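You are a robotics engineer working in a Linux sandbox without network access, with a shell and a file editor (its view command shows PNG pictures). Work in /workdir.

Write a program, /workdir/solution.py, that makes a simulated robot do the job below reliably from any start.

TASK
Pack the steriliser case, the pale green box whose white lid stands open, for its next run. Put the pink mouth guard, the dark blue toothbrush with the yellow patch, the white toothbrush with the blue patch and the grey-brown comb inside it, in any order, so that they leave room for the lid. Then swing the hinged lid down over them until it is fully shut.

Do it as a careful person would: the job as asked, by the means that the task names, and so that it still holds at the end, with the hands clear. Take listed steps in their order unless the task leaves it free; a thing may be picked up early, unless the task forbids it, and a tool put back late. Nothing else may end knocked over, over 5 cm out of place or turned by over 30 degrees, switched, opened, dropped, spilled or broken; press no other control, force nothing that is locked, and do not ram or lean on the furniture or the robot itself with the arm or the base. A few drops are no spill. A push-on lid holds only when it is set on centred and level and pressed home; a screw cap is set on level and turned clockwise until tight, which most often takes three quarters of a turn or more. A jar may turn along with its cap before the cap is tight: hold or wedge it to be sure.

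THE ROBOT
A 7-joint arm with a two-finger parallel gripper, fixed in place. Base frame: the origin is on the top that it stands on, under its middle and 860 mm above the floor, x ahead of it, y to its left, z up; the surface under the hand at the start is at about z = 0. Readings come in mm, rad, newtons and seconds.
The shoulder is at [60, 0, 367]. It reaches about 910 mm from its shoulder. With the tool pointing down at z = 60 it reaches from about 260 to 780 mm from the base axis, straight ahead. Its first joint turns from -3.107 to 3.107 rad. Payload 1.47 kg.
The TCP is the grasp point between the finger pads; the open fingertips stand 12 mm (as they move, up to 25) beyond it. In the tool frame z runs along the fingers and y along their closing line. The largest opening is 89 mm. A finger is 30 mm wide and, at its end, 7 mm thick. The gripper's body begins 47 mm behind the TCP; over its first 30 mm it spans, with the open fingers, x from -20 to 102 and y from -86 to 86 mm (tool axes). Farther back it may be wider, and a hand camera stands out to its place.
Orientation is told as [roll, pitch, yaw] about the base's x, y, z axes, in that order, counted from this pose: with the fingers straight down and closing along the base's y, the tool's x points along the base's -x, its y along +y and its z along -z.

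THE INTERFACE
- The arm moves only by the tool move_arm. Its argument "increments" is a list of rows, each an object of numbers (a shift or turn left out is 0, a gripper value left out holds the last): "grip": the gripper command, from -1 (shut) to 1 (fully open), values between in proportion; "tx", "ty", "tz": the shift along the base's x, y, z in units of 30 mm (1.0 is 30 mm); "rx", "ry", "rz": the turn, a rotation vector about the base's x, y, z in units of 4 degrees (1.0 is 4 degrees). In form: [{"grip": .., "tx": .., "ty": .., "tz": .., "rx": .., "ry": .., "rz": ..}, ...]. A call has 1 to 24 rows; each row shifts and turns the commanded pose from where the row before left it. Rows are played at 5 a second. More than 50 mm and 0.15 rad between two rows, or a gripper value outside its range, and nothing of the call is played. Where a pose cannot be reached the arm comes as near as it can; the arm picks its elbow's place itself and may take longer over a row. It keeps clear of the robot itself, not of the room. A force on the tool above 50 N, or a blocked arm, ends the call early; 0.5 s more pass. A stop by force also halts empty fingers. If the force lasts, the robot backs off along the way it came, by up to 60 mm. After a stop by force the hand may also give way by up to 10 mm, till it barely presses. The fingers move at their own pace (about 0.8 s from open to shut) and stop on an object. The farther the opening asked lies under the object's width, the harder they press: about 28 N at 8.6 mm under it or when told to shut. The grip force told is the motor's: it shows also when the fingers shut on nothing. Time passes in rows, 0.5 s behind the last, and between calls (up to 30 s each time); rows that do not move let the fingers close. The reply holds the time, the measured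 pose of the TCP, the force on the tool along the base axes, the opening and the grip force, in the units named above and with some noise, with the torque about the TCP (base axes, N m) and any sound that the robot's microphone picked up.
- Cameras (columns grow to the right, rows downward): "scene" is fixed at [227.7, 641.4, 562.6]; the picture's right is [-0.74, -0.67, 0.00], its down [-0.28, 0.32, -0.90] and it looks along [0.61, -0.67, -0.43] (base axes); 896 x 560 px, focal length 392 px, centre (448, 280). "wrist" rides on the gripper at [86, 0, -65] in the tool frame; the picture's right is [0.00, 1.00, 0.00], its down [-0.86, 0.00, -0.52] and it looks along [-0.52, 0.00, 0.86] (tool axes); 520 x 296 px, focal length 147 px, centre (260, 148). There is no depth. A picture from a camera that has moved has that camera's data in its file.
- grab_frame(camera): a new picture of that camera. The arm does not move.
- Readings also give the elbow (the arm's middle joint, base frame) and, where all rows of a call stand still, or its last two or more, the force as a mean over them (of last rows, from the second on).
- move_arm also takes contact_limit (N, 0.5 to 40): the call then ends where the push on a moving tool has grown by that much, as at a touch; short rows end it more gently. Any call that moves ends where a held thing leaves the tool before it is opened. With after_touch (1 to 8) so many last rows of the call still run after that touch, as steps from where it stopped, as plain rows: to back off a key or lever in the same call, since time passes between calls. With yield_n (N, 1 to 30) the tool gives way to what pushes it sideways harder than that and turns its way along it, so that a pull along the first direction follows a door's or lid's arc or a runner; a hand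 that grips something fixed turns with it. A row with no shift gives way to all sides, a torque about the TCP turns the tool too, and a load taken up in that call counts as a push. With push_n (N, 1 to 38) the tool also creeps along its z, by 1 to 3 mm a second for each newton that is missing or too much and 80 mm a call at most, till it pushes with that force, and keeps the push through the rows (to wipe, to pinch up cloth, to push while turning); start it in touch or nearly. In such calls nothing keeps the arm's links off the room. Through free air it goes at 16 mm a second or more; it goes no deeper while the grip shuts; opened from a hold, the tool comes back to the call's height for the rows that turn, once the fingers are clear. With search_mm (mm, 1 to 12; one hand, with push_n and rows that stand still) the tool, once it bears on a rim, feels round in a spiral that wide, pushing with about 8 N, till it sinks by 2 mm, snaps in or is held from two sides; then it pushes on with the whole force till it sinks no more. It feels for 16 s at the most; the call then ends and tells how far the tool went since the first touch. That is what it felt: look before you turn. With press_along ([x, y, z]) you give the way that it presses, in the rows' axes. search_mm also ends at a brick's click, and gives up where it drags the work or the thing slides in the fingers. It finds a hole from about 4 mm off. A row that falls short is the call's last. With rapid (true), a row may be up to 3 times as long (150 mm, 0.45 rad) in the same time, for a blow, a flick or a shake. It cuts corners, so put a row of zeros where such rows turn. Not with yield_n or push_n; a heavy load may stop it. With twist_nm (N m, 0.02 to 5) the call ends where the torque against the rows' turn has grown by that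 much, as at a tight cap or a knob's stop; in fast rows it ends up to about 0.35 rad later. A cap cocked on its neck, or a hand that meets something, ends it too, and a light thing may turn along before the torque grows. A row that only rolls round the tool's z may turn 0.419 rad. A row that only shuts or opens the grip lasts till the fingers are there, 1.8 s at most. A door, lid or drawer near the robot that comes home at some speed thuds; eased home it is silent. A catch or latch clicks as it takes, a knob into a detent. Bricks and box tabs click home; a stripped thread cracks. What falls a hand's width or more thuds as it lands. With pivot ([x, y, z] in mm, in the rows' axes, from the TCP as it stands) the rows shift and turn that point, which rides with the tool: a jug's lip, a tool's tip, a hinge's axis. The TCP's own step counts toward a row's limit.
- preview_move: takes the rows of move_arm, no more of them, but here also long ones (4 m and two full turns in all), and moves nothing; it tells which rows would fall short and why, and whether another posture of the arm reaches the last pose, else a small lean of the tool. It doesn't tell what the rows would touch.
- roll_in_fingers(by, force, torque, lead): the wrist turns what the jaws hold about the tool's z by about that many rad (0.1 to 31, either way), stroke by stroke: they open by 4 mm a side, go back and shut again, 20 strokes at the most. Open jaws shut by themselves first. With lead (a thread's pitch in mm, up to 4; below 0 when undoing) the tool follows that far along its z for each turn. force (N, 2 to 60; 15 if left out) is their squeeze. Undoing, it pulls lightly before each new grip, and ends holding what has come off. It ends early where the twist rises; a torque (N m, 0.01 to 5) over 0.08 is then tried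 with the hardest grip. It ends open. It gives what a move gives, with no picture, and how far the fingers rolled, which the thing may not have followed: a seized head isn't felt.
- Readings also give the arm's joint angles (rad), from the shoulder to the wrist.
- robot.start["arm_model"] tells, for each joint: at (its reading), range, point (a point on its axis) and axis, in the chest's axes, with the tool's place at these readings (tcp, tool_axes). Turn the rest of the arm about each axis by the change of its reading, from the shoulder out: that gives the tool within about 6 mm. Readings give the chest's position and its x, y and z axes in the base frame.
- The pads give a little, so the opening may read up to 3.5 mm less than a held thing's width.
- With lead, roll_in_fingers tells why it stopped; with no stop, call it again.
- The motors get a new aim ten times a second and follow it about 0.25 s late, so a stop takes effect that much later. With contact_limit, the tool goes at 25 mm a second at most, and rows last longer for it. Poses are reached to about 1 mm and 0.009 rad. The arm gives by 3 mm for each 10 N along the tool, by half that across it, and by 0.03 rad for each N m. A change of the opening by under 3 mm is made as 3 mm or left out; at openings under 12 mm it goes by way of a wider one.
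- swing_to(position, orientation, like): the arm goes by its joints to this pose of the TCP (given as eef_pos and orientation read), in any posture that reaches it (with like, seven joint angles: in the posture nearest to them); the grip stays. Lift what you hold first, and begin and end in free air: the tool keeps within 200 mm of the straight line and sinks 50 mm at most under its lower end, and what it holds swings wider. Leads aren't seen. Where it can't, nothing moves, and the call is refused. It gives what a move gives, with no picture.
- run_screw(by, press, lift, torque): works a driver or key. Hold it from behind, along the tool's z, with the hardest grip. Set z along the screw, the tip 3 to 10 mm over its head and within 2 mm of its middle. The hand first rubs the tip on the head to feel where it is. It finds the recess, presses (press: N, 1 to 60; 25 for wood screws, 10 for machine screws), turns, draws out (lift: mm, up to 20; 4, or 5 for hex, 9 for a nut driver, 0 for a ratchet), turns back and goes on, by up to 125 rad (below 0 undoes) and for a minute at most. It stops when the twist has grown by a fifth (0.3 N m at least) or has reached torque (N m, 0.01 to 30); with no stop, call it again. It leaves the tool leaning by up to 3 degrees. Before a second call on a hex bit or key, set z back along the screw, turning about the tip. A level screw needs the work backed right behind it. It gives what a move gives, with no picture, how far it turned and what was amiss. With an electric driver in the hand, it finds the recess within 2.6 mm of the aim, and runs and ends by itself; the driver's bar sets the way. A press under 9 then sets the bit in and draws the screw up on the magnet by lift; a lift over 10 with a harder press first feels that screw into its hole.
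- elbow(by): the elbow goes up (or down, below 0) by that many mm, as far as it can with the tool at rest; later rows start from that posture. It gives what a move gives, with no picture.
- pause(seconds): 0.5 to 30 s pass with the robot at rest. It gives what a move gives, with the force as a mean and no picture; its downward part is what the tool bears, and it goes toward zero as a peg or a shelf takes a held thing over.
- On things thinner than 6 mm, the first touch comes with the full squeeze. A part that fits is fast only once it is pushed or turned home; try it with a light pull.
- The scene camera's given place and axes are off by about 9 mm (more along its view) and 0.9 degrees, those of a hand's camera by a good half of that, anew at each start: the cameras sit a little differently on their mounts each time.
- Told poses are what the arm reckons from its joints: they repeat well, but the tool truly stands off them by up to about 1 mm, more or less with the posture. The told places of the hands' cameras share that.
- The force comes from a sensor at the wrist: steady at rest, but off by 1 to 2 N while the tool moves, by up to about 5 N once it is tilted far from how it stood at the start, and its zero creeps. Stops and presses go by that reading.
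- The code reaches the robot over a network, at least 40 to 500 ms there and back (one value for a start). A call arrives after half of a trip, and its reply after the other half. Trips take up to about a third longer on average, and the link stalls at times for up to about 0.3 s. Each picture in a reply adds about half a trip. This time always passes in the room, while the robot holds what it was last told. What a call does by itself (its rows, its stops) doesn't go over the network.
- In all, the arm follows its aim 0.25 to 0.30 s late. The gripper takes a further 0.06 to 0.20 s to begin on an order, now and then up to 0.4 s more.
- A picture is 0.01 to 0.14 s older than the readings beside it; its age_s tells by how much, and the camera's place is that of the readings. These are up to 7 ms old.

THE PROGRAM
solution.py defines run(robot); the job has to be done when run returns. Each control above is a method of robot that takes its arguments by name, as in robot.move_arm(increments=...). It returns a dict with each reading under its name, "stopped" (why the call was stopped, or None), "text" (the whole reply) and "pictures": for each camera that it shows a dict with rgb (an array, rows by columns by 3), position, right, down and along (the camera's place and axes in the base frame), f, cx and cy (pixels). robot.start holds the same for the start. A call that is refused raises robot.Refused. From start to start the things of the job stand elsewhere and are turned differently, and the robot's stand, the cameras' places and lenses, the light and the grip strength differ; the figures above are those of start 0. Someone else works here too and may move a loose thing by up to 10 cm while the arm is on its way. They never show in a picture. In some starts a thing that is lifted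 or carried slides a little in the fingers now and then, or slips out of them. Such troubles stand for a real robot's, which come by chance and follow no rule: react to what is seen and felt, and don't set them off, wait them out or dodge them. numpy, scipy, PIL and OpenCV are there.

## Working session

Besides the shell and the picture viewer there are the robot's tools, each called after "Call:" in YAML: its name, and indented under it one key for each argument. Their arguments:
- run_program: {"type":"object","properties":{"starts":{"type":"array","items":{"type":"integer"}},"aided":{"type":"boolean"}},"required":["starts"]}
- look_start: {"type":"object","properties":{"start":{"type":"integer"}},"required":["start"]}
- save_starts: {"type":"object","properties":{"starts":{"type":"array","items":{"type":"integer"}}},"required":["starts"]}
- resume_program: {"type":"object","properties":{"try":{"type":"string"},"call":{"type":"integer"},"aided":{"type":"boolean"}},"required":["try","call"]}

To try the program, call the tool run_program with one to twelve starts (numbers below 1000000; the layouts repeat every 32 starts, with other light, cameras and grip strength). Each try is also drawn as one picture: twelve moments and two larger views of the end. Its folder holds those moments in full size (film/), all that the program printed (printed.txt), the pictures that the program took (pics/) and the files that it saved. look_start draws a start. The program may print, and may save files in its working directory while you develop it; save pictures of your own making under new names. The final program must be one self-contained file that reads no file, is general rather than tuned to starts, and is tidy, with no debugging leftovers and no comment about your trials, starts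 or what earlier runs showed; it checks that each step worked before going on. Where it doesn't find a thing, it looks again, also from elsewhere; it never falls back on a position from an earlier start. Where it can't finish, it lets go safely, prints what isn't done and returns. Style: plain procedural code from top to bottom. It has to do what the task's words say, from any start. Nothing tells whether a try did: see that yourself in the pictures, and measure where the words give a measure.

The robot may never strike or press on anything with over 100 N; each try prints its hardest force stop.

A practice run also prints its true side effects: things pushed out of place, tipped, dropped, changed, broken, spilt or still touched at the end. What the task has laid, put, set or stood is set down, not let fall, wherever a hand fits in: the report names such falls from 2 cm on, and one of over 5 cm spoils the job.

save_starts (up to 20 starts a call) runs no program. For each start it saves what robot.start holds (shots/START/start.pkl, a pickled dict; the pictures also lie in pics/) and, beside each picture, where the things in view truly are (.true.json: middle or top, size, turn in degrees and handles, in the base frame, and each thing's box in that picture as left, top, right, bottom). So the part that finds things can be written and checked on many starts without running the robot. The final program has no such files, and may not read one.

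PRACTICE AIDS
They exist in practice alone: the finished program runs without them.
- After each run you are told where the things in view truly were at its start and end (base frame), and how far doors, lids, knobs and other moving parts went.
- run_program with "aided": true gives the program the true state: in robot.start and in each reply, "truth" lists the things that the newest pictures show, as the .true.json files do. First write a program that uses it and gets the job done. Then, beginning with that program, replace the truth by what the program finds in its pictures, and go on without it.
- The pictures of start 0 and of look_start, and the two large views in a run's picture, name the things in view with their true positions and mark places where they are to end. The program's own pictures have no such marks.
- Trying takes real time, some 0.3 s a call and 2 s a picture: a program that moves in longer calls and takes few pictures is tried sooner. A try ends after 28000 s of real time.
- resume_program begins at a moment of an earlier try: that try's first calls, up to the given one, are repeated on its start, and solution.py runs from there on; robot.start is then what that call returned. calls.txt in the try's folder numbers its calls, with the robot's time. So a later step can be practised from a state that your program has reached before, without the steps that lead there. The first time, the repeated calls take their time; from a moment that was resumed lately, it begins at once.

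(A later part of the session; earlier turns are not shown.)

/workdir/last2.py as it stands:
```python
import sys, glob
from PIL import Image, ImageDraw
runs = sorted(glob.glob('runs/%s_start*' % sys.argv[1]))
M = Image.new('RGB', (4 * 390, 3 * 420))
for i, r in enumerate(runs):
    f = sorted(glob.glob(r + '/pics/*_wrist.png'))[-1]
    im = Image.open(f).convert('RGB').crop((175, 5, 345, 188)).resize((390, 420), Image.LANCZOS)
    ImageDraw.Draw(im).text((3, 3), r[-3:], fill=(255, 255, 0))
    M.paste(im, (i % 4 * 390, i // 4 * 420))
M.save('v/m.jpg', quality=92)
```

View /workdir/v/m.jpg

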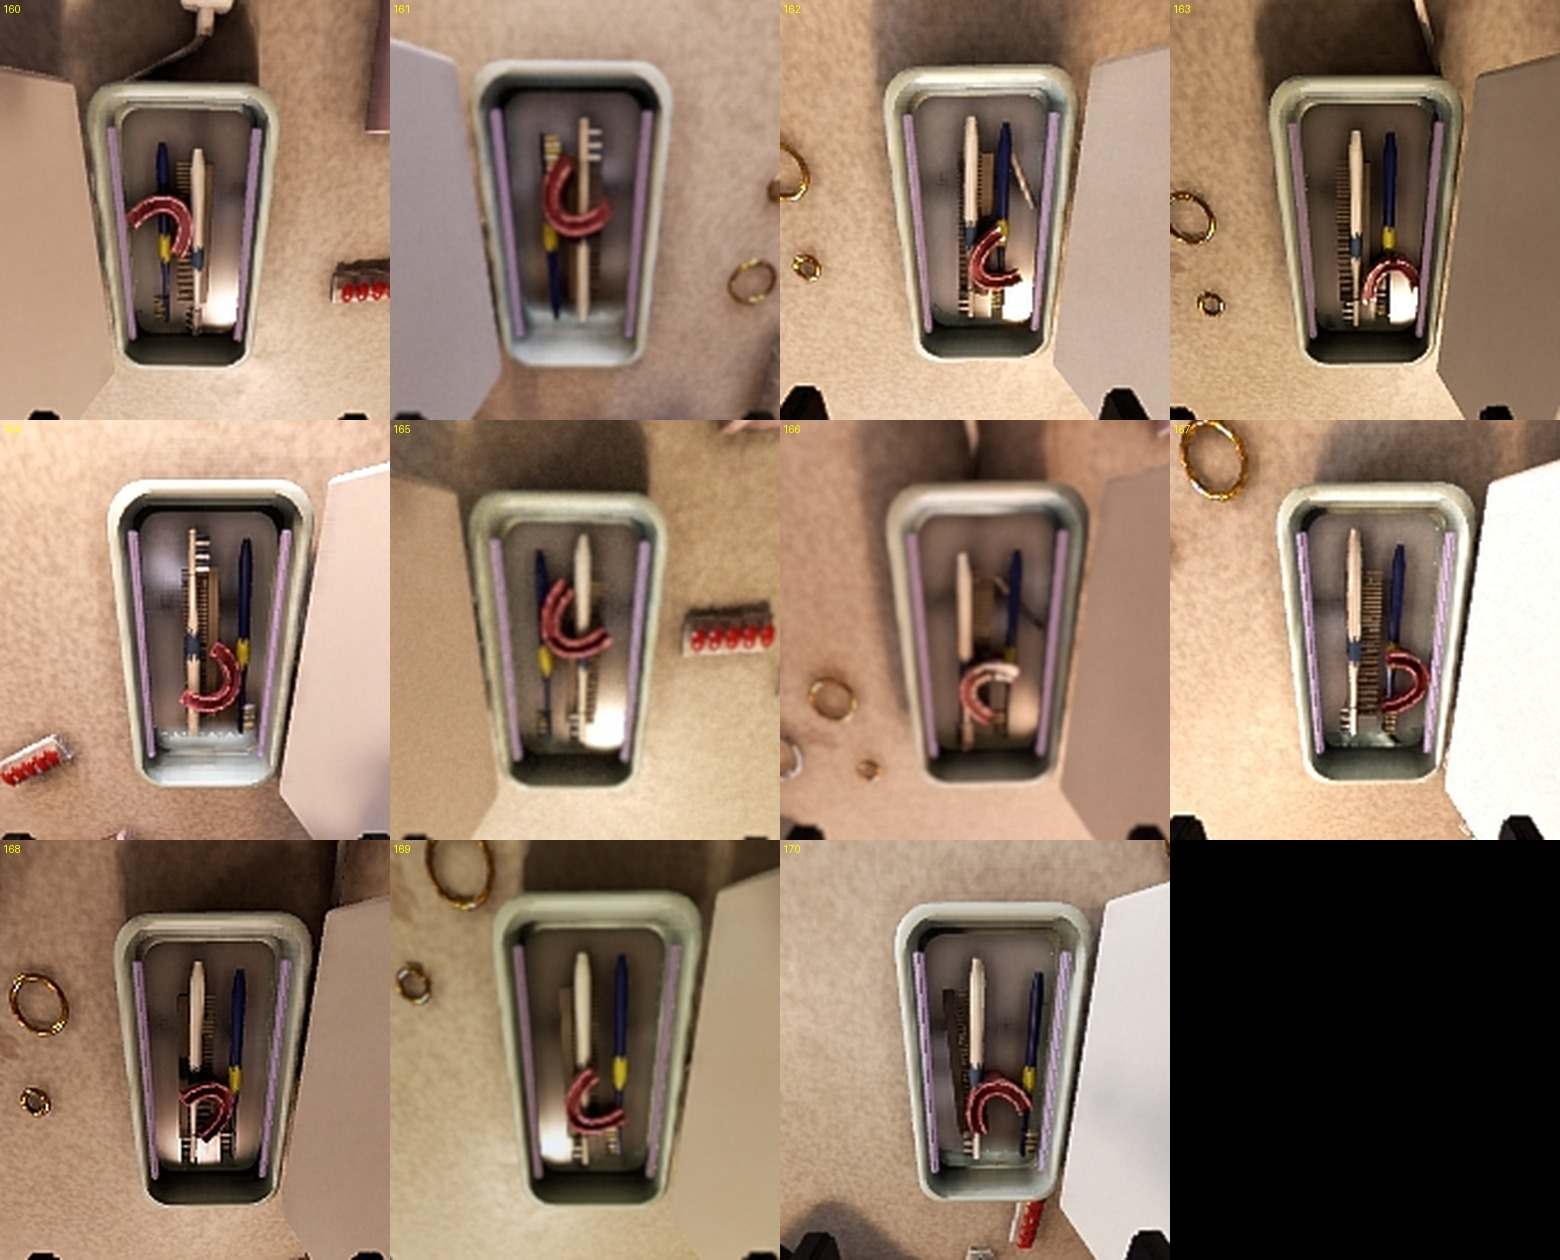

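Call:
run_program:
  starts: [171,172,173,174,175,176,177,178,179,180,181]

```text
start 171: the program ran to its end; ended at 449 s after 195 calls; force stops 0; side effects: none; picture: runs/035_start171/film.png
truly, at the start (base frame, mm): mouth guard middle [267.0, 84.0, 6.0], turned -34.0 degrees; UV steriliser middle [472.0, -302.0, 39.0], turned -85.0 degrees; toothbrush middle [542.0, -49.0, 6.0], turned -92.0 degrees; toothbrush middle [509.0, 13.0, 6.0], turned -92.0 degrees; comb middle [702.0, 8.0, 3.0], turned -91.0 degrees; UV steriliser lid middle [557.0, -291.0, 148.0], turned to 102.4 degrees (shut 0.0, open 105.0); nail lamp start button middle [230.0, -440.0, 94.0], slid to -0.0 (shut 0.0, open 3.0); nail lamp middle [230.0, -438.0, 46.0], turned 180.0 degrees; red gel nail stand middle [300.0, -230.0, 13.0], turned 180.0 degrees; nail polish bottle middle [120.0, -270.0, 36.0], turned 180.0 degrees; face wash bottle middle [130.0, -550.0, 659.0], turned 180.0 degrees; teal gel nail stand middle [200.0, -180.0, 13.0], turned 180.0 degrees; nail polish bottle middle [100.0, -210.0, 36.0], turned -160.0 degrees; sun lotion bottle middle [405.0, -550.0, 681.0], turned -173.0 degrees; nail lamp plug middle [180.0, -614.0, 130.0], turned 180.0 degrees; wax warmer dial middle [-10.0, -323.0, 43.0], turned to 0.0 degrees (shut 0.0, open 240.0)
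truly, at the end (base frame, mm): UV steriliser middle [473.0, -301.0, 39.0], turned -87.0 degrees; UV steriliser lid middle [467.0, -300.0, 80.0], turned to -0.0 degrees (shut 0.0, open 105.0); UV steriliser cord middle [515.0, -384.0, 18.0]; UV steriliser plug middle [449.0, -480.0, 21.0], turned 168.0 degrees; nail lamp start button middle [230.0, -440.0, 94.0], slid to -0.0 (shut 0.0, open 3.0); red gel nail stand middle [300.0, -230.0, 13.0], turned 180.0 degrees; nail lamp middle [230.0, -438.0, 46.0], turned 180.0 degrees; brass hoop middle [660.0, -280.0, 3.0], turned 180.0 degrees; teal gel nail stand middle [200.0, -180.0, 13.0], turned 180.0 degrees; gold ring middle [670.0, -190.0, 3.0], turned 180.0 degrees; nail polish bottle middle [120.0, -270.0, 36.0], turned 180.0 degrees; ultrasonic bath start button middle [765.0, -333.0, 55.0], slid to -0.0 (shut 0.0, open 3.0); ultrasonic bath lid middle [800.0, -423.0, 114.0], turned to -0.0 degrees (shut 0.0, open 105.0); nail polish bottle middle [100.0, -210.0, 36.0], turned -160.0 degrees; silver bangle middle [760.0, -250.0, 4.0], turned 180.0 degrees; ultrasonic bath middle [800.0, -419.0, 55.0], turned 180.0 degrees
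truly, parts that move: UV steriliser lid turns from 0 (shut) to 105 (open) degrees: 102.4 at the start, 0 to 103.4 on the way, -0 at the end; nail lamp start button slides from 0 (shut) to 3 (open) mm: -0 at the start, -0 to -0 on the way, -0 at the end; wax warmer dial turns from 0 (shut) to 240 (open) degrees: 0 at the start, 0 to 0 on the way, 0 at the end; UV steriliser start button slides from 0 (shut) to 3 (open) mm: -0 at the start, -0 to -0 on the way, -0 at the end; ultrasonic bath start button slides from 0 (shut) to 3 (open) mm: -0 at the start, -0 to -0 on the way, -0 at the end; ultrasonic bath lid turns from 0 (shut) to 105 (open) degrees: -0 at the start, -0 to -0 on the way, -0 at the end; nail drawer slides from 0 (shut) to 400 (open) mm: 0 at the start, 0 to 0 on the way, 0 at the end; battery drawer slides from 0 (shut) to 400 (open) mm: 0 at the start, 0 to 0 on the way, 0 at the end
The comb slipped out of the fingers.
The comb slipped out of the fingers.
The case is packed and its lid is shut.

start 172: the program ran to its end; ended at 340 s after 155 calls; force stops 0; side effects: uv box plug tipped; picture: runs/035_start172/film.png
truly, at the start (base frame, mm): mouth guard middle [258.0, 164.0, 6.0], turned -173.0 degrees; UV steriliser middle [458.0, 109.0, 38.0], turned 127.0 degrees; toothbrush middle [383.0, 314.0, 6.0], turned -47.0 degrees; toothbrush middle [315.0, 334.0, 6.0], turned -47.0 degrees; comb middle [361.0, 463.0, 3.0], turned -42.0 degrees; UV steriliser lid middle [387.0, 58.0, 147.0], turned to 103.7 degrees (shut 0.0, open 105.0); nail lamp start button middle [438.0, -184.0, 94.0], slid to -0.0 (shut 0.0, open 3.0); UV steriliser plug middle [422.0, -4.0, 22.0], turned -135.0 degrees; UV steriliser cord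 middle [446.0, 34.0, 19.0]; red gel nail stand middle [339.0, 14.0, 13.0], turned -135.0 degrees; nail lamp middle [437.0, -182.0, 46.0], turned -135.0 degrees; UV steriliser start button middle [484.0, 185.0, 37.0], slid to -0.0 (shut 0.0, open 3.0); teal gel nail stand middle [233.0, -21.0, 13.0], turned -135.0 degrees; nail polish bottle middle [240.0, -141.0, 36.0], turned -135.0 degrees; nail polish bottle middle [184.0, -113.0, 36.0], turned -115.0 degrees; nail lamp plug middle [526.0, -342.0, 130.0], turned -135.0 degrees
truly, at the end (base frame, mm): UV steriliser middle [457.0, 109.0, 38.0], turned 129.0 degrees; UV steriliser lid middle [462.0, 114.0, 79.0], turned to -0.0 degrees (shut 0.0, open 105.0); UV steriliser cord middle [446.0, 30.0, 17.0]; UV steriliser plug middle [372.0, -11.0, 29.0], turned -69.0 degrees; brass hoop middle [629.0, 233.0, 3.0], turned -135.0 degrees; red gel nail stand middle [339.0, 14.0, 13.0], turned -135.0 degrees; gold ring middle [573.0, 304.0, 3.0], turned -135.0 degrees; ultrasonic bath start button middle [741.0, 270.0, 55.0], slid to -0.0 (shut 0.0, open 3.0); nail lamp start button middle [438.0, -184.0, 94.0], slid to -0.0 (shut 0.0, open 3.0); silver bangle middle [679.0, 325.0, 4.0], turned -135.0 degrees; ultrasonic bath lid middle [829.0, 231.0, 114.0], turned to -0.0 degrees (shut 0.0, open 105.0); nail lamp middle [437.0, -182.0, 46.0], turned -135.0 degrees; teal gel nail stand middle [233.0, -21.0, 13.0], turned -135.0 degrees; ultrasonic bath middle [826.0, 235.0, 55.0], turned -135.0 degrees; water jug middle [643.0, 474.0, 73.0], turned 115.0 degrees; nail polish bottle middle [240.0, -141.0, 36.0], turned -135.0 degrees
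truly, parts that move: UV steriliser lid turns from 0 (shut) to 105 (open) degrees: 103.7 at the start, -0 to 105 on the way, -0 at the end; nail lamp start button slides from 0 (shut) to 3 (open) mm: -0 at the start, -0 to -0 on the way, -0 at the end; UV steriliser start button slides from 0 (shut) to 3 (open) mm: -0 at the start, -0 to -0 on the way, -0 at the end; wax warmer dial turns from 0 (shut) to 240 (open) degrees: 0 at the start, 0 to 0 on the way, 0 at the end; ultrasonic bath start button slides from 0 (shut) to 3 (open) mm: -0 at the start, -0 to -0 on the way, -0 at the end; ultrasonic bath lid turns from 0 (shut) to 105 (open) degrees: -0 at the start, -0 to -0 on the way, -0 at the end
The case is packed and its lid is shut.

start 173: the program ran to its end; ended at 335 s after 145 calls; force stops 0; side effects: none; picture: runs/035_start173/film.png
truly, at the start (base frame, mm): mouth guard middle [269.0, -27.0, 6.0], turned 18.0 degrees; UV steriliser middle [551.0, -322.0, 35.0], turned 169.0 degrees; toothbrush middle [592.0, -49.0, 6.0], turned -92.0 degrees; toothbrush middle [559.0, 13.0, 6.0], turned -92.0 degrees; comb middle [451.0, 94.0, 3.0], turned 14.0 degrees; UV steriliser lid middle [536.0, -404.0, 145.0], turned to 100.1 degrees (shut 0.0, open 105.0); sun lotion bottle middle [455.0, -550.0, 681.0], turned -173.0 degrees; UV steriliser start button middle [519.0, -248.0, 35.0], slid to -0.0 (shut 0.0, open 3.0); red gel nail stand middle [350.0, -230.0, 13.0], turned 180.0 degrees; nail lamp start button middle [280.0, -440.0, 94.0], slid to -0.0 (shut 0.0, open 3.0)
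truly, at the end (base frame, mm): UV steriliser middle [551.0, -325.0, 35.0], turned 170.0 degrees; UV steriliser lid middle [552.0, -319.0, 76.0], turned to -0.0 degrees (shut 0.0, open 105.0); UV steriliser start button middle [518.0, -251.0, 35.0], slid to -0.0 (shut 0.0, open 3.0); UV steriliser cord middle [517.0, -416.0, 44.0]; brass hoop middle [710.0, -280.0, 3.0], turned 180.0 degrees; UV steriliser plug middle [500.0, -470.0, 22.0], turned 180.0 degrees; gold ring middle [720.0, -190.0, 3.0], turned 180.0 degrees; red gel nail stand middle [350.0, -230.0, 13.0], turned 180.0 degrees; ultrasonic bath start button middle [815.0, -333.0, 55.0], slid to -0.0 (shut 0.0, open 3.0); ultrasonic bath lid middle [850.0, -423.0, 114.0], turned to -0.0 degrees (shut 0.0, open 105.0); nail lamp start button middle [280.0, -440.0, 94.0], slid to -0.0 (shut 0.0, open 3.0); silver bangle middle [810.0, -250.0, 4.0], turned 180.0 degrees; nail lamp middle [280.0, -438.0, 46.0], turned 180.0 degrees; ultrasonic bath middle [850.0, -419.0, 55.0], turned 180.0 degrees; teal gel nail stand middle [250.0, -180.0, 13.0], turned 180.0 degrees; water jug middle [890.0, -120.0, 73.0], turned 70.0 degrees
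truly, parts that move: UV steriliser lid turns from 0 (shut) to 105 (open) degrees: 100.1 at the start, -0 to 101.8 on the way, -0 at the end; UV steriliser start button slides from 0 (shut) to 3 (open) mm: -0 at the start, -0 to -0 on the way, -0 at the end; nail lamp start button slides from 0 (shut) to 3 (open) mm: -0 at the start, -0 to -0 on the way, -0 at the end; ultrasonic bath start button slides from 0 (shut) to 3 (open) mm: -0 at the start, -0 to -0 on the way, -0 at the end; ultrasonic bath lid turns from 0 (shut) to 105 (open) degrees: -0 at the start, -0 to -0 on the way, -0 at the end; nail drawer slides from 0 (shut) to 400 (open) mm: 0 at the start, 0 to 0 on the way, 0 at the end; wax warmer dial turns from 0 (shut) to 240 (open) degrees: 0 at the start, 0 to 0 on the way, 0 at the end; battery drawer slides from 0 (shut) to 400 (open) mm: 0 at the start, 0 to 0 on the way, 0 at the end
The case is packed and its lid is shut.

start 174: the program ran to its end; ended at 332 s after 137 calls; force stops 0; side effects: none; picture: runs/035_start174/film.png
truly, at the start (base frame, mm): mouth guard middle [315.0, -22.0, 6.0], turned 69.0 degrees; UV steriliser middle [562.0, -221.0, 35.0], turned -172.0 degrees; toothbrush middle [593.0, -49.0, 6.0], turned -92.0 degrees; toothbrush middle [559.0, 14.0, 6.0], turned -92.0 degrees; comb middle [419.0, 80.0, 3.0], turned -22.0 degrees; UV steriliser lid middle [574.0, -303.0, 145.0], turned to 100.0 degrees (shut 0.0, open 105.0)
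truly, at the end (base frame, mm): UV steriliser middle [563.0, -224.0, 35.0], turned -172.0 degrees; UV steriliser lid middle [563.0, -218.0, 76.0], turned to -0.0 degrees (shut 0.0, open 105.0); UV steriliser start button middle [510.0, -164.0, 35.0], slid to -0.0 (shut 0.0, open 3.0); gold ring middle [720.0, -190.0, 3.0], turned -180.0 degrees; UV steriliser cord middle [541.0, -366.0, 16.0]; brass hoop middle [710.0, -280.0, 3.0], turned -180.0 degrees; red gel nail stand middle [350.0, -230.0, 13.0], turned -180.0 degrees; ultrasonic bath start button middle [815.0, -333.0, 55.0], slid to -0.0 (shut 0.0, open 3.0); silver bangle middle [810.0, -250.0, 4.0], turned 180.0 degrees; UV steriliser plug middle [500.0, -470.0, 22.0], turned -180.0 degrees; water jug middle [890.0, -120.0, 73.0], turned 70.0 degrees; teal gel nail stand middle [250.0, -180.0, 13.0], turned -180.0 degrees; ultrasonic bath lid middle [850.0, -423.0, 114.0], turned to -0.0 degrees (shut 0.0, open 105.0); nail lamp start button middle [280.0, -440.0, 94.0], slid to -0.0 (shut 0.0, open 3.0); ultrasonic bath middle [850.0, -419.0, 55.0], turned -180.0 degrees; nail lamp middle [280.0, -438.0, 46.0], turned -180.0 degrees
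truly, parts that move: UV steriliser lid turns from 0 (shut) to 105 (open) degrees: 100 at the start, -0 to 100.4 on the way, -0 at the end; UV steriliser start button slides from 0 (shut) to 3 (open) mm: -0 at the start, -0 to -0 on the way, -0 at the end; ultrasonic bath start button slides from 0 (shut) to 3 (open) mm: -0 at the start, -0 to -0 on the way, -0 at the end; ultrasonic bath lid turns from 0 (shut) to 105 (open) degrees: -0 at the start, -0 to -0 on the way, -0 at the end; nail lamp start button slides from 0 (shut) to 3 (open) mm: -0 at the start, -0 to -0 on the way, -0 at the end; nail drawer slides from 0 (shut) to 400 (open) mm: 0 at the start, 0 to 0 on the way, 0 at the end; wax warmer dial turns from 0 (shut) to 240 (open) degrees: 0 at the start, 0 to 0 on the way, 0 at the end; battery drawer slides from 0 (shut) to 400 (open) mm: 0 at the start, 0 to 0 on the way, 0 at the end
The case is packed and its lid is shut.

start 175: the program ran to its end; ended at 316 s after 140 calls; force stops 0; side effects: none; picture: runs/035_start175/film.png
truly, at the start (base frame, mm): mouth guard middle [261.0, -26.0, 6.0], turned 134.0 degrees; UV steriliser middle [539.0, -349.0, 35.0], turned 179.0 degrees; toothbrush middle [593.0, -49.0, 6.0], turned -92.0 degrees; toothbrush middle [559.0, 14.0, 6.0], turned -92.0 degrees; comb middle [505.0, 95.0, 3.0], turned -4.0 degrees; UV steriliser lid middle [537.0, -432.0, 145.0], turned to 100.1 degrees (shut 0.0, open 105.0); nail lamp start button middle [280.0, -440.0, 94.0], slid to -0.0 (shut 0.0, open 3.0); UV steriliser start button middle [496.0, -281.0, 35.0], slid to -0.0 (shut 0.0, open 3.0); sun lotion bottle middle [455.0, -550.0, 681.0], turned -173.0 degrees; red gel nail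 stand middle [350.0, -230.0, 13.0], turned -180.0 degrees; make-up remover bottle middle [540.0, -550.0, 674.0], turned -180.0 degrees; nail lamp middle [280.0, -438.0, 46.0], turned -180.0 degrees; teal gel nail stand middle [250.0, -180.0, 13.0], turned -180.0 degrees; UV steriliser plug middle [500.0, -470.0, 22.0], turned 180.0 degrees; nail polish bottle middle [170.0, -270.0, 36.0], turned -180.0 degrees; sonic fluid bottle middle [625.0, -550.0, 666.0], turned 173.0 degrees
truly, at the end (base frame, mm): UV steriliser middle [539.0, -349.0, 35.0], turned 179.0 degrees; UV steriliser lid middle [539.0, -343.0, 76.0], turned to -0.0 degrees (shut 0.0, open 105.0); UV steriliser start button middle [496.0, -281.0, 35.0], slid to -0.0 (shut 0.0, open 3.0); UV steriliser plug middle [500.0, -470.0, 22.0], turned 180.0 degrees; UV steriliser cord middle [514.0, -448.0, 10.0]; brass hoop middle [710.0, -280.0, 3.0], turned -180.0 degrees; red gel nail stand middle [350.0, -230.0, 13.0], turned -180.0 degrees; nail lamp start button middle [280.0, -440.0, 94.0], slid to -0.0 (shut 0.0, open 3.0); gold ring middle [720.0, -190.0, 3.0], turned -180.0 degrees; ultrasonic bath start button middle [815.0, -333.0, 55.0], slid to -0.0 (shut 0.0, open 3.0); nail lamp middle [280.0, -438.0, 46.0], turned -180.0 degrees; ultrasonic bath lid middle [850.0, -423.0, 114.0], turned to -0.0 degrees (shut 0.0, open 105.0); silver bangle middle [810.0, -250.0, 4.0], turned 180.0 degrees; ultrasonic bath middle [850.0, -419.0, 55.0], turned -180.0 degrees; teal gel nail stand middle [250.0, -180.0, 13.0], turned -180.0 degrees; ultrasonic bath plug middle [800.0, -614.0, 130.0], turned -180.0 degrees
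truly, parts that move: UV steriliser lid turns from 0 (shut) to 105 (open) degrees: 100.1 at the start, -0 to 100.3 on the way, -0 at the end; nail lamp start button slides from 0 (shut) to 3 (open) mm: -0 at the start, -0 to -0 on the way, -0 at the end; UV steriliser start button slides from 0 (shut) to 3 (open) mm: -0 at the start, -0 to -0 on the way, -0 at the end; ultrasonic bath start button slides from 0 (shut) to 3 (open) mm: -0 at the start, -0 to -0 on the way, -0 at the end; ultrasonic bath lid turns from 0 (shut) to 105 (open) degrees: -0 at the start, -0 to -0 on the way, -0 at the end; nail drawer slides from 0 (shut) to 400 (open) mm: 0 at the start, 0 to 0 on the way, 0 at the end; wax warmer dial turns from 0 (shut) to 240 (open) degrees: 0 at the start, 0 to 0 on the way, 0 at the end; battery drawer slides from 0 (shut) to 400 (open) mm: 0 at the start, 0 to 0 on the way, 0 at the end
The case is packed and its lid is shut.

start 176: the program ran to its end; ended at 339 s after 153 calls; force stops 0; side effects: comb was let fall 4 cm into its place; picture: runs/035_start176/film.png
truly, at the start (base frame, mm): mouth guard middle [208.0, 327.0, 6.0], turned 110.0 degrees; UV steriliser middle [481.0, 69.0, 39.0], turned 126.0 degrees; toothbrush middle [383.0, 314.0, 6.0], turned -47.0 degrees; toothbrush middle [315.0, 334.0, 6.0], turned -47.0 degrees; comb middle [492.0, 347.0, 3.0], turned -139.0 degrees; UV steriliser lid middle [411.0, 17.0, 144.0], turned to 98.5 degrees (shut 0.0, open 105.0); nail lamp start button middle [438.0, -184.0, 94.0], slid to -0.0 (shut 0.0, open 3.0); nail lamp middle [437.0, -182.0, 46.0], turned -135.0 degrees; nail lamp plug middle [526.0, -342.0, 130.0], turned -135.0 degrees; nail polish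 bottle middle [240.0, -141.0, 36.0], turned -135.0 degrees; red gel nail stand middle [339.0, 14.0, 13.0], turned -135.0 degrees; nail polish bottle middle [184.0, -113.0, 36.0], turned -115.0 degrees
truly, at the end (base frame, mm): UV steriliser middle [482.0, 70.0, 38.0], turned 126.0 degrees; UV steriliser lid middle [487.0, 75.0, 79.0], turned to -0.0 degrees (shut 0.0, open 105.0); UV steriliser cord middle [516.0, 24.0, 21.0]; UV steriliser plug middle [611.0, -43.0, 21.0], turned -135.0 degrees; red gel nail stand middle [339.0, 14.0, 13.0], turned -135.0 degrees; brass hoop middle [629.0, 233.0, 3.0], turned -135.0 degrees; nail lamp start button middle [438.0, -184.0, 94.0], slid to -0.0 (shut 0.0, open 3.0); gold ring middle [573.0, 304.0, 3.0], turned -135.0 degrees; ultrasonic bath start button middle [741.0, 270.0, 55.0], slid to -0.0 (shut 0.0, open 3.0); nail lamp middle [437.0, -182.0, 46.0], turned -135.0 degrees; ultrasonic bath lid middle [829.0, 231.0, 114.0], turned to -0.0 degrees (shut 0.0, open 105.0); silver bangle middle [679.0, 325.0, 4.0], turned -135.0 degrees; teal gel nail stand middle [233.0, -21.0, 13.0], turned -135.0 degrees; ultrasonic bath middle [826.0, 235.0, 55.0], turned -135.0 degrees; nail polish bottle middle [240.0, -141.0, 36.0], turned -135.0 degrees; ultrasonic bath plug middle [929.0, 61.0, 130.0], turned -135.0 degrees
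truly, parts that move: UV steriliser lid turns from 0 (shut) to 105 (open) degrees: 98.5 at the start, -0 to 105 on the way, -0 at the end; nail lamp start button slides from 0 (shut) to 3 (open) mm: -0 at the start, -0 to -0 on the way, -0 at the end; UV steriliser start button slides from 0 (shut) to 3 (open) mm: -0 at the start, -0 to -0 on the way, -0 at the end; wax warmer dial turns from 0 (shut) to 240 (open) degrees: 0 at the start, 0 to 0 on the way, 0 at the end; ultrasonic bath start button slides from 0 (shut) to 3 (open) mm: -0 at the start, -0 to -0 on the way, -0 at the end; ultrasonic bath lid turns from 0 (shut) to 105 (open) degrees: -0 at the start, -0 to -0 on the way, -0 at the end
The comb slipped out of the fingers.
Not done: the comb fell into the case instead of being set down.
The case is packed and its lid is shut.

start 177: the program ran to its end; ended at 322 s after 138 calls; force stops 0; side effects: none; picture: runs/035_start177/film.png
truly, at the start (base frame, mm): mouth guard middle [301.0, 177.0, 6.0], turned 74.0 degrees; UV steriliser middle [481.0, 156.0, 35.0], turned -135.0 degrees; toothbrush middle [383.0, 314.0, 6.0], turned -47.0 degrees; toothbrush middle [315.0, 334.0, 6.0], turned -47.0 degrees; comb middle [494.0, 346.0, 3.0], turned 34.0 degrees; UV steriliser lid middle [539.0, 97.0, 145.0], turned to 100.1 degrees (shut 0.0, open 105.0)
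truly, at the end (base frame, mm): UV steriliser middle [481.0, 155.0, 35.0], turned -135.0 degrees; UV steriliser lid middle [476.0, 160.0, 76.0], turned to -0.0 degrees (shut 0.0, open 105.0); UV steriliser start button middle [402.0, 171.0, 35.0], slid to -0.0 (shut 0.0, open 3.0); UV steriliser cord middle [572.0, 47.0, 16.0]; gold ring middle [573.0, 304.0, 3.0], turned -135.0 degrees; brass hoop middle [629.0, 233.0, 3.0], turned -135.0 degrees; red gel nail stand middle [339.0, 14.0, 13.0], turned -135.0 degrees; ultrasonic bath start button middle [741.0, 270.0, 55.0], slid to -0.0 (shut 0.0, open 3.0); UV steriliser plug middle [615.0, -49.0, 22.0], turned -135.0 degrees; silver bangle middle [679.0, 325.0, 4.0], turned -135.0 degrees; teal gel nail stand middle [233.0, -21.0, 13.0], turned -135.0 degrees; water jug middle [643.0, 474.0, 73.0], turned 115.0 degrees; nail lamp start button middle [438.0, -184.0, 94.0], slid to -0.0 (shut 0.0, open 3.0); ultrasonic bath lid middle [829.0, 231.0, 114.0], turned to -0.0 degrees (shut 0.0, open 105.0); nail lamp middle [437.0, -182.0, 46.0], turned -135.0 degrees; ultrasonic bath middle [826.0, 234.0, 55.0], turned -135.0 degrees
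truly, parts that move: UV steriliser lid turns from 0 (shut) to 105 (open) degrees: 100.1 at the start, -0 to 100.4 on the way, -0 at the end; UV steriliser start button slides from 0 (shut) to 3 (open) mm: -0 at the start, -0 to -0 on the way, -0 at the end; ultrasonic bath start button slides from 0 (shut) to 3 (open) mm: -0 at the start, -0 to -0 on the way, -0 at the end; nail lamp start button slides from 0 (shut) to 3 (open) mm: -0 at the start, -0 to -0 on the way, -0 at the end; ultrasonic bath lid turns from 0 (shut) to 105 (open) degrees: -0 at the start, -0 to -0 on the way, -0 at the end
The case is packed and its lid is shut.

start 178: the program ran to its end; ended at 343 s after 140 calls; force stops 0; side effects: none; picture: runs/035_start178/film.png
truly, at the start (base frame, mm): mouth guard middle [255.0, 42.0, 6.0], turned 73.0 degrees; UV steriliser middle [469.0, -274.0, 35.0], turned -86.0 degrees; toothbrush middle [492.0, -49.0, 6.0], turned -92.0 degrees; toothbrush middle [459.0, 13.0, 6.0], turned -92.0 degrees; comb middle [372.0, 117.0, 3.0], turned 14.0 degrees; UV steriliser lid middle [551.0, -268.0, 145.0], turned to 100.1 degrees (shut 0.0, open 105.0); UV steriliser start button middle [406.0, -324.0, 35.0], slid to -0.0 (shut 0.0, open 3.0); UV steriliser cord middle [564.0, -311.0, 26.0]; gold ring middle [620.0, -190.0, 3.0], turned 180.0 degrees; red gel nail stand middle [250.0, -230.0, 13.0], turned 180.0 degrees; UV steriliser plug middle [576.0, -353.0, 22.0], turned 180.0 degrees; brass hoop middle [610.0, -280.0, 3.0], turned 180.0 degrees; ultrasonic bath start button middle [715.0, -333.0, 55.0], slid to -0.0 (shut 0.0, open 3.0); water jug middle [790.0, -120.0, 73.0], turned 70.0 degrees
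truly, at the end (base frame, mm): UV steriliser middle [472.0, -274.0, 35.0], turned -85.0 degrees; UV steriliser lid middle [465.0, -275.0, 76.0], turned to -0.0 degrees (shut 0.0, open 105.0); UV steriliser cord middle [566.0, -310.0, 26.0]; UV steriliser plug middle [577.0, -353.0, 22.0], turned 178.0 degrees; red gel nail stand middle [250.0, -230.0, 13.0], turned 180.0 degrees; brass hoop middle [610.0, -280.0, 3.0], turned 180.0 degrees; gold ring middle [620.0, -190.0, 3.0], turned 180.0 degrees; nail lamp start button middle [180.0, -440.0, 94.0], slid to -0.0 (shut 0.0, open 3.0); ultrasonic bath start button middle [715.0, -333.0, 55.0], slid to -0.0 (shut 0.0, open 3.0); nail lamp middle [180.0, -438.0, 46.0], turned 180.0 degrees; ultrasonic bath lid middle [750.0, -423.0, 114.0], turned to -0.0 degrees (shut 0.0, open 105.0); silver bangle middle [710.0, -250.0, 4.0], turned 180.0 degrees; teal gel nail stand middle [150.0, -180.0, 13.0], turned 180.0 degrees; ultrasonic bath middle [750.0, -419.0, 55.0], turned 180.0 degrees; nail polish bottle middle [70.0, -270.0, 36.0], turned 180.0 degrees; water jug middle [790.0, -120.0, 73.0], turned 70.0 degrees
truly, parts that move: UV steriliser lid turns from 0 (shut) to 105 (open) degrees: 100.1 at the start, -0 to 102.6 on the way, -0 at the end; UV steriliser start button slides from 0 (shut) to 3 (open) mm: -0 at the start, -0 to -0 on the way, -0 at the end; ultrasonic bath start button slides from 0 (shut) to 3 (open) mm: -0 at the start, -0 to -0 on the way, -0 at the end; ultrasonic bath lid turns from 0 (shut) to 105 (open) degrees: -0 at the start, -0 to -0 on the way, -0 at the end; nail lamp start button slides from 0 (shut) to 3 (open) mm: -0 at the start, -0 to -0 on the way, -0 at the end; nail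 drawer slides from 0 (shut) to 400 (open) mm: 0 at the start, 0 to 0 on the way, 0 at the end; battery drawer slides from 0 (shut) to 400 (open) mm: 0 at the start, 0 to 0 on the way, 0 at the end
The case is packed and its lid is shut.

start 179: the program ran to its end; ended at 318 s after 139 calls; force stops 0; side effects: none; picture: runs/035_start179/film.png
truly, at the start (base frame, mm): mouth guard middle [227.0, 226.0, 6.0], turned 156.0 degrees; UV steriliser middle [530.0, 132.0, 35.0], turned 144.0 degrees; toothbrush middle [383.0, 314.0, 6.0], turned -47.0 degrees; toothbrush middle [315.0, 334.0, 6.0], turned -47.0 degrees; comb middle [218.0, 367.0, 3.0], turned -65.0 degrees; UV steriliser lid middle [482.0, 64.0, 145.0], turned to 100.1 degrees (shut 0.0, open 105.0); gold ring middle [573.0, 304.0, 3.0], turned -135.0 degrees; red gel nail stand middle [339.0, 14.0, 13.0], turned -135.0 degrees; UV steriliser cord middle [516.0, 21.0, 18.0]; brass hoop middle [629.0, 233.0, 3.0], turned -135.0 degrees; water jug middle [643.0, 474.0, 73.0], turned 115.0 degrees
truly, at the end (base frame, mm): UV steriliser middle [529.0, 131.0, 35.0], turned 144.0 degrees; UV steriliser lid middle [533.0, 136.0, 76.0], turned to -0.0 degrees (shut 0.0, open 105.0); brass hoop middle [629.0, 233.0, 3.0], turned -135.0 degrees; UV steriliser cord middle [515.0, 21.0, 18.0]; gold ring middle [573.0, 304.0, 3.0], turned -135.0 degrees; ultrasonic bath start button middle [741.0, 270.0, 55.0], slid to -0.0 (shut 0.0, open 3.0); ultrasonic bath lid middle [829.0, 231.0, 114.0], turned to -0.0 degrees (shut 0.0, open 105.0); UV steriliser plug middle [615.0, -49.0, 22.0], turned -135.0 degrees; silver bangle middle [679.0, 325.0, 4.0], turned -135.0 degrees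; ultrasonic bath middle [826.0, 234.0, 55.0], turned -135.0 degrees; red gel nail stand middle [339.0, 14.0, 13.0], turned -135.0 degrees; water jug middle [643.0, 474.0, 73.0], turned 115.0 degrees; nail lamp start button middle [438.0, -184.0, 94.0], slid to -0.0 (shut 0.0, open 3.0); ultrasonic bath plug middle [929.0, 61.0, 130.0], turned -135.0 degrees; nail lamp middle [437.0, -182.0, 46.0], turned -135.0 degrees
truly, parts that move: UV steriliser lid turns from 0 (shut) to 105 (open) degrees: 100.1 at the start, -0 to 105 on the way, -0 at the end; ultrasonic bath start button slides from 0 (shut) to 3 (open) mm: -0 at the start, -0 to -0 on the way, -0 at the end; ultrasonic bath lid turns from 0 (shut) to 105 (open) degrees: -0 at the start, -0 to -0 on the way, -0 at the end; nail lamp start button slides from 0 (shut) to 3 (open) mm: -0 at the start, -0 to -0 on the way, -0 at the end; UV steriliser start button slides from 0 (shut) to 3 (open) mm: -0 at the start, -0 to -0 on the way, -0 at the end
The case is packed and its lid is shut.

start 180: the program ran to its end; ended at 331 s after 162 calls; force stops 0; side effects: comb was let fall 5 cm into its place; picture: runs/035_start180/film.png
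truly, at the start (base frame, mm): mouth guard middle [136.0, 260.0, 6.0], turned 175.0 degrees; UV steriliser middle [475.0, 88.0, 35.0], turned -113.0 degrees; toothbrush middle [348.0, 278.0, 6.0], turned -47.0 degrees; toothbrush middle [280.0, 299.0, 6.0], turned -47.0 degrees; comb middle [389.0, 512.0, 3.0], turned 175.0 degrees; UV steriliser lid middle [551.0, 55.0, 145.0], turned to 100.0 degrees (shut 0.0, open 105.0); UV steriliser start button middle [396.0, 73.0, 35.0], slid to -0.0 (shut 0.0, open 3.0); red gel nail stand middle [304.0, -21.0, 13.0], turned -135.0 degrees; gold ring middle [537.0, 269.0, 3.0], turned -135.0 degrees; brass hoop middle [594.0, 198.0, 3.0], turned -135.0 degrees; nail lamp start button middle [403.0, -219.0, 94.0], slid to -0.0 (shut 0.0, open 3.0); teal gel nail stand middle [198.0, -57.0, 13.0], turned -135.0 degrees
truly, at the end (base frame, mm): UV steriliser middle [475.0, 88.0, 35.0], turned -113.0 degrees; UV steriliser lid middle [469.0, 90.0, 76.0], turned to -0.0 degrees (shut 0.0, open 105.0); UV steriliser start button middle [396.0, 73.0, 35.0], slid to -0.0 (shut 0.0, open 3.0); UV steriliser cord middle [542.0, -1.0, 16.0]; red gel nail stand middle [304.0, -21.0, 13.0], turned -135.0 degrees; brass hoop middle [594.0, 198.0, 3.0], turned -135.0 degrees; gold ring middle [537.0, 269.0, 3.0], turned -135.0 degrees; UV steriliser plug middle [580.0, -85.0, 22.0], turned -135.0 degrees; ultrasonic bath start button middle [706.0, 235.0, 55.0], slid to -0.0 (shut 0.0, open 3.0); nail lamp start button middle [403.0, -219.0, 94.0], slid to -0.0 (shut 0.0, open 3.0); silver bangle middle [643.0, 290.0, 4.0], turned -135.0 degrees; teal gel nail stand middle [198.0, -57.0, 13.0], turned -135.0 degrees; nail lamp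 middle [402.0, -218.0, 46.0], turned -135.0 degrees; ultrasonic bath lid middle [794.0, 196.0, 114.0], turned to -0.0 degrees (shut 0.0, open 105.0); water jug middle [608.0, 439.0, 73.0], turned 115.0 degrees; ultrasonic bath middle [791.0, 199.0, 55.0], turned -135.0 degrees
truly, parts that move: UV steriliser lid turns from 0 (shut) to 105 (open) degrees: 100 at the start, -0 to 100.2 on the way, -0 at the end; UV steriliser start button slides from 0 (shut) to 3 (open) mm: -0 at the start, -0 to -0 on the way, -0 at the end; nail lamp start button slides from 0 (shut) to 3 (open) mm: -0 at the start, -0 to -0 on the way, -0 at the end; ultrasonic bath start button slides from 0 (shut) to 3 (open) mm: -0 at the start, -0 to -0 on the way, -0 at the end; ultrasonic bath lid turns from 0 (shut) to 105 (open) degrees: -0 at the start, -0 to -0 on the way, -0 at the end
The comb slipped out of the fingers.
The blue toothbrush slipped out of the fingers.
Not done: the comb fell into the case instead of being set down.
The case is packed and its lid is shut.

start 181: the program ran to its end; ended at 308 s after 148 calls; force stops 0; side effects: none; picture: runs/035_start181/film.png
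truly, at the start (base frame, mm): mouth guard middle [526.0, 236.0, 6.0], turned 56.0 degrees; UV steriliser middle [542.0, 90.0, 35.0], turned -135.0 degrees; toothbrush middle [383.0, 314.0, 6.0], turned -47.0 degrees; toothbrush middle [315.0, 334.0, 6.0], turned -47.0 degrees; comb middle [157.0, 318.0, 3.0], turned 111.0 degrees; UV steriliser lid middle [601.0, 31.0, 145.0], turned to 100.1 degrees (shut 0.0, open 105.0); UV steriliser start button middle [463.0, 106.0, 35.0], slid to -0.0 (shut 0.0, open 3.0); red gel nail stand middle [339.0, 14.0, 13.0], turned -135.0 degrees; nail lamp start button middle [438.0, -184.0, 94.0], slid to -0.0 (shut 0.0, open 3.0); nail lamp middle [437.0, -182.0, 46.0], turned -135.0 degrees; brass hoop middle [629.0, 233.0, 3.0], turned -135.0 degrees; gold ring middle [573.0, 304.0, 3.0], turned -135.0 degrees
truly, at the end (base frame, mm): UV steriliser middle [543.0, 90.0, 35.0], turned -135.0 degrees; UV steriliser lid middle [538.0, 94.0, 76.0], turned to -0.0 degrees (shut 0.0, open 105.0); UV steriliser start button middle [463.0, 105.0, 35.0], slid to -0.0 (shut 0.0, open 3.0); UV steriliser cord middle [592.0, 5.0, 43.0]; UV steriliser plug middle [615.0, -49.0, 22.0], turned -135.0 degrees; brass hoop middle [629.0, 233.0, 3.0], turned -135.0 degrees; gold ring middle [573.0, 304.0, 3.0], turned -135.0 degrees; red gel nail stand middle [339.0, 14.0, 13.0], turned -135.0 degrees; ultrasonic bath start button middle [741.0, 270.0, 55.0], slid to -0.0 (shut 0.0, open 3.0); nail lamp start button middle [438.0, -184.0, 94.0], slid to -0.0 (shut 0.0, open 3.0); ultrasonic bath lid middle [829.0, 231.0, 114.0], turned to -0.0 degrees (shut 0.0, open 105.0); silver bangle middle [679.0, 325.0, 4.0], turned -135.0 degrees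; nail lamp middle [437.0, -182.0, 46.0], turned -135.0 degrees; ultrasonic bath middle [826.0, 235.0, 55.0], turned -135.0 degrees; teal gel nail stand middle [233.0, -21.0, 13.0], turned -135.0 degrees; water jug middle [643.0, 474.0, 73.0], turned 115.0 degrees
truly, parts that move: UV steriliser lid turns from 0 (shut) to 105 (open) degrees: 100.1 at the start, -0 to 100.3 on the way, -0 at the end; UV steriliser start button slides from 0 (shut) to 3 (open) mm: -0 at the start, -0 to -0 on the way, -0 at the end; nail lamp start button slides from 0 (shut) to 3 (open) mm: -0 at the start, -0 to -0 on the way, -0 at the end; ultrasonic bath start button slides from 0 (shut) to 3 (open) mm: -0 at the start, -0 to -0 on the way, -0 at the end; ultrasonic bath lid turns from 0 (shut) to 105 (open) degrees: -0 at the start, -0 to -0 on the way, -0 at the end
The case is packed and its lid is shut.
```

```bash
cd /workdir; ./py last2.py 035; for s in 035_start176 035_start180 035_start177; do echo $s; sed -n 10,36p runs/$s/calls.txt | awk '{printf "%s:%s:%s ", $1,$2,substr($4,1,4)}'; echo; done; ls runs/035_start176 runs/035_start176/pics | head -40 | tr '\n' ' '; echo; grep -n -B14 -A3 "slipped" runs/032_start21/log.txt | cut -c1-210; cat mkres.py; cat src/dev.py | cut -c1-200
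```

```text
035_start176
10:19.9:move 11:20.1:grab 12:22.7:prev 13:28.9:move 14:29.1:grab 15:30.6:prev 16:33.4:move 17:34.7:move 18:36.5:move 19:37.9:move 20:39.2:move 21:41.6:move 22:42.4:prev 23:43.8:move 24:54.3:move 25:55.7:move 26:57.1:move 27:57.5:prev 28:60.3:move 29:62.4:move 30:62.7:grab 31:67.5:prev 32:69.3:move 33:71.7:move 34:71.9:grab 35:73.5:prev 36:79.7:move 
035_start180
10:16.0:move 11:16.1:grab 12:18.3:prev 13:24.3:move 14:24.4:grab 15:25.6:prev 16:28.2:move 17:29.4:move 18:31.0:move 19:32.2:move 20:33.6:move 21:35.8:move 22:36.4:prev 23:37.6:move 24:50.0:move 25:52.9:move 26:53.9:move 27:54.2:prev 28:58.4:move 29:60.2:move 30:60.2:grab 31:65.0:prev 32:66.8:move 33:68.4:move 34:68.5:grab 35:69.9:prev 36:75.9:move 
035_start177
10:18.2:move 11:18.6:grab 12:21.6:prev 13:27.9:move 14:28.2:grab 15:30.0:prev 16:33.0:move 17:34.5:move 18:36.2:move 19:37.7:move 20:39.4:move 21:41.9:move 22:42.8:prev 23:44.3:move 24:52.1:move 25:52.5:grab 26:57.8:move 27:62.8:move 28:64.3:move 29:65.8:move 30:68.1:move 31:68.5:prev 32:70.5:move 33:72.4:move 34:72.7:grab 35:77.8:prev 36:79.8:move 
runs/035_start176: calls.txt film film.png pics printed.txt solution.py  runs/035_start176/pics: 000_scene.json 000_scene.png 000_wrist.json 000_wrist.png 005_wrist.json 005_wrist.png 008_wrist.json 008_wrist.png 014_wrist.json 014_wrist.png 018_wrist.json 018_wrist.png 038_wrist.json 038_wrist.png 043_wrist.json 043_wrist.png 048_wrist.json 048_wrist.png 063_wrist.json 063_wrist.png 074_wrist.json 074_wrist.png 078_wrist.json 078_wrist.png 082_wrist.json 082_wrist.png 087_wrist.json 087_wrist.png 090_wrist.json 090_wrist.png 105_wrist.json 
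26-   t35 grasp comb p[157, 318, 26] e0.2 w36.0 F[0.0, -0.1, 0.0] q[1.2, 0.4, 0.0, 2.7, -0.3, 0.0, -0.4]  
27-   t36 grasp comb p[157, 318, 25] e1.4 w36.0 F[0.1, 0.0, 0.1] q[1.2, 0.4, 0.0, 2.7, -0.3, 0.0, -0.4]  TOUCH
28-   t38 grasp comb p[157, 318, 25] e1.4 w36.0 F[0.1, -0.1, -0.1] q[1.2, 0.4, 0.0, 2.7, -0.3, 0.0, -0.4]  TOUCH
29-   t39 grasp comb p[157, 318, 25] e0.5 w30.0 F[-0.1, 0.3, 1.3] q[1.2, 0.4, 0.0, 2.7, -0.3, 0.0, -0.4]  
30-   t41 grasp comb p[157, 316, 65] e1.0 w30.0 F[-0.1, -0.2, -0.2] q[1.0, 0.3, 0.2, 2.7, -0.3, 0.2, -0.5]  
31-  release comb (180, 0, 0, [-0.0, -7.0, 43.0], 3, 25, 3)
32-  way [[157.0, 317.0, 128.0], [524.0, 109.0, 128.0], [524.0, 109.0, 128.0], [524.0, 109.0, 128.0]]
33-   t43 carry comb p[157, 316, 129] e1.1 w30.0 F[-0.1, -0.2, -0.2] q[0.9, -0.0, 0.3, 2.8, 0.0, 0.4, -0.7]  
34-   t56 carry comb p[417, 170, 128] e0.3 w30.0 F[0.0, -0.2, -0.3] q[0.5, 0.2, -0.1, 2.5, -0.0, 0.4, -0.7]  
35-   t61 carry comb p[524, 109, 128] e0.5 w30.0 F[-0.2, -0.3, -0.4] q[0.4, 0.4, -0.2, 2.2, 0.1, 0.5, -0.6]  
36-  see#5 carry: comb 0.00 [525, 110, 107] [45, 0, -2] err [1, 0, 1] t2
37-  case check 0.5 1.9
38-  release comb (180, 0, 0, [1.0, -7.0, 43.0], 3, 25, 3)
39-   t65 lower comb p[538, 95, 79] e23.1 w0.0 F[0.1, -0.1, -0.1] q[0.4, 0.5, -0.2, 2.2, 0.1, 0.5, -0.7]  STOP stopped in row 13: the held thing left the tool; the commanded pose is now the measured one
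40:The comb slipped out of the fingers.
41-  height 35.1
42-   t67 lower comb p[524, 108, 128] e0.4 w0.0 F[0.1, -0.1, -0.3] q[0.4, 0.4, -0.2, 2.2, 0.1, 0.5, -0.6]  
43-  RETRY comb
# mkres.py run look body.py : builds solution.py whose run() restores the job of that look and calls test(job)
import sys, pickle, base64, subprocess
L = pickle.load(open('runs/%s/looks.pkl' % sys.argv[1], 'rb'))
job = L[int(sys.argv[2])]['job']
src = '''
import base64
def run(robot):
    job = _pk.loads(base64.b64decode(%r))
    start = robot.start
    job["robot"] = spy(robot); job["robot"].job = job; job["reply"] = start
    test(job)
''' % base64.b64encode(pickle.dumps(job)).decode()
open('src/x_res.py', 'w').write(src + open(sys.argv[3]).read())
subprocess.run(['sh', 'mk.sh', 'x_res.py'])
print(L[int(sys.argv[2])]['clock'], L[int(sys.argv[2])]['stage'])
import builtins as _b
def print(*a):
    with open("log.txt", "a") as f: _b.print(*a, file=f)
    if a and str(a[0])[:1] != " ": _b.print(*a)
import pickle as _pk
_LOG = []; _T = {}
class spy:
    def __init__(s, robot): s.robot = robot; s.job = None
    def __getattr__(s, k): return getattr(s.robot, k)
    def grab_frame(s, camera):
        reply = s.robot.grab_frame(camera=camera); r = s.job["reply"]
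        _LOG.append({"camera": camera, "truth": reply.get("truth"), "eef_pos": r["eef_pos"], "orientation": r["orientation"], "width": r["width"], "clock": r["clock"], "stage": s.job.get("stage"),
                     "job": _pk.loads(_pk.dumps({k: v for k, v in s.job.items() if k not in ("robot", "reply")}))})
        _T.clear()
        for t in reply.get("truth") or []:
            _T[("white toothbrush" if t["size"][2] > 170 else "blue toothbrush") if t["name"] == "toothbrush" else t["name"]] = t
        _pk.dump(_LOG, open("looks.pkl", "wb"))
        return reply
def report(job, name, margin, pose):
    c = place_points(pose, THINGS[name]["height"] / 2 * Z); st = state_of(pose)
    err = "err %s t%d" % (((c - _T[name]["centre"]) @ pose[1]).round().astype(int).tolist(), _T[name]["tilt"]) if name in _T else ""
    print("  see#%d %s: %s %.2f %s %s %s" % (len(_LOG) - 1, job.get("stage").split()[0], name, margin, c.round().astype(int).tolist(), (st[3:] / DEG).round().astype(int).tolist(), err))
def report_case(job, score, case):
    st = case["state"]; err = ""
    if "UV steriliser" in _T and "UV steriliser lid" in _T:
        err = "err %s %.1f" % (((place_points(case["pose"], 35 * Z) - _T["UV steriliser"]["centre"]) @ case["pose"][1]).round().astype(int).tolist(), st[6] / DEG - _T["UV steriliser lid"]["now"])
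    print("  see#%d %s: case %.2f %s %s %s" % (len(_LOG) - 1, job.get("stage"), score, st[:3].round().astype(int).tolist(), (st[3:] / DEG).round(1).tolist(), err))
def trace(job, aim):
    r = job["reply"]
    extra = [l for l in r["text"].split("\n") if l.startswith("heard")]
    print("   t%.0f %s p%s e%.1f w%.1f F%s q%s %s %s" % (r["clock"], job.get("stage"), np.round(r["eef_pos"]).astype(int).tolist(), np.linalg.norm(aim[0] - r["eef_pos"]), r["width"], r["contact_force"
```

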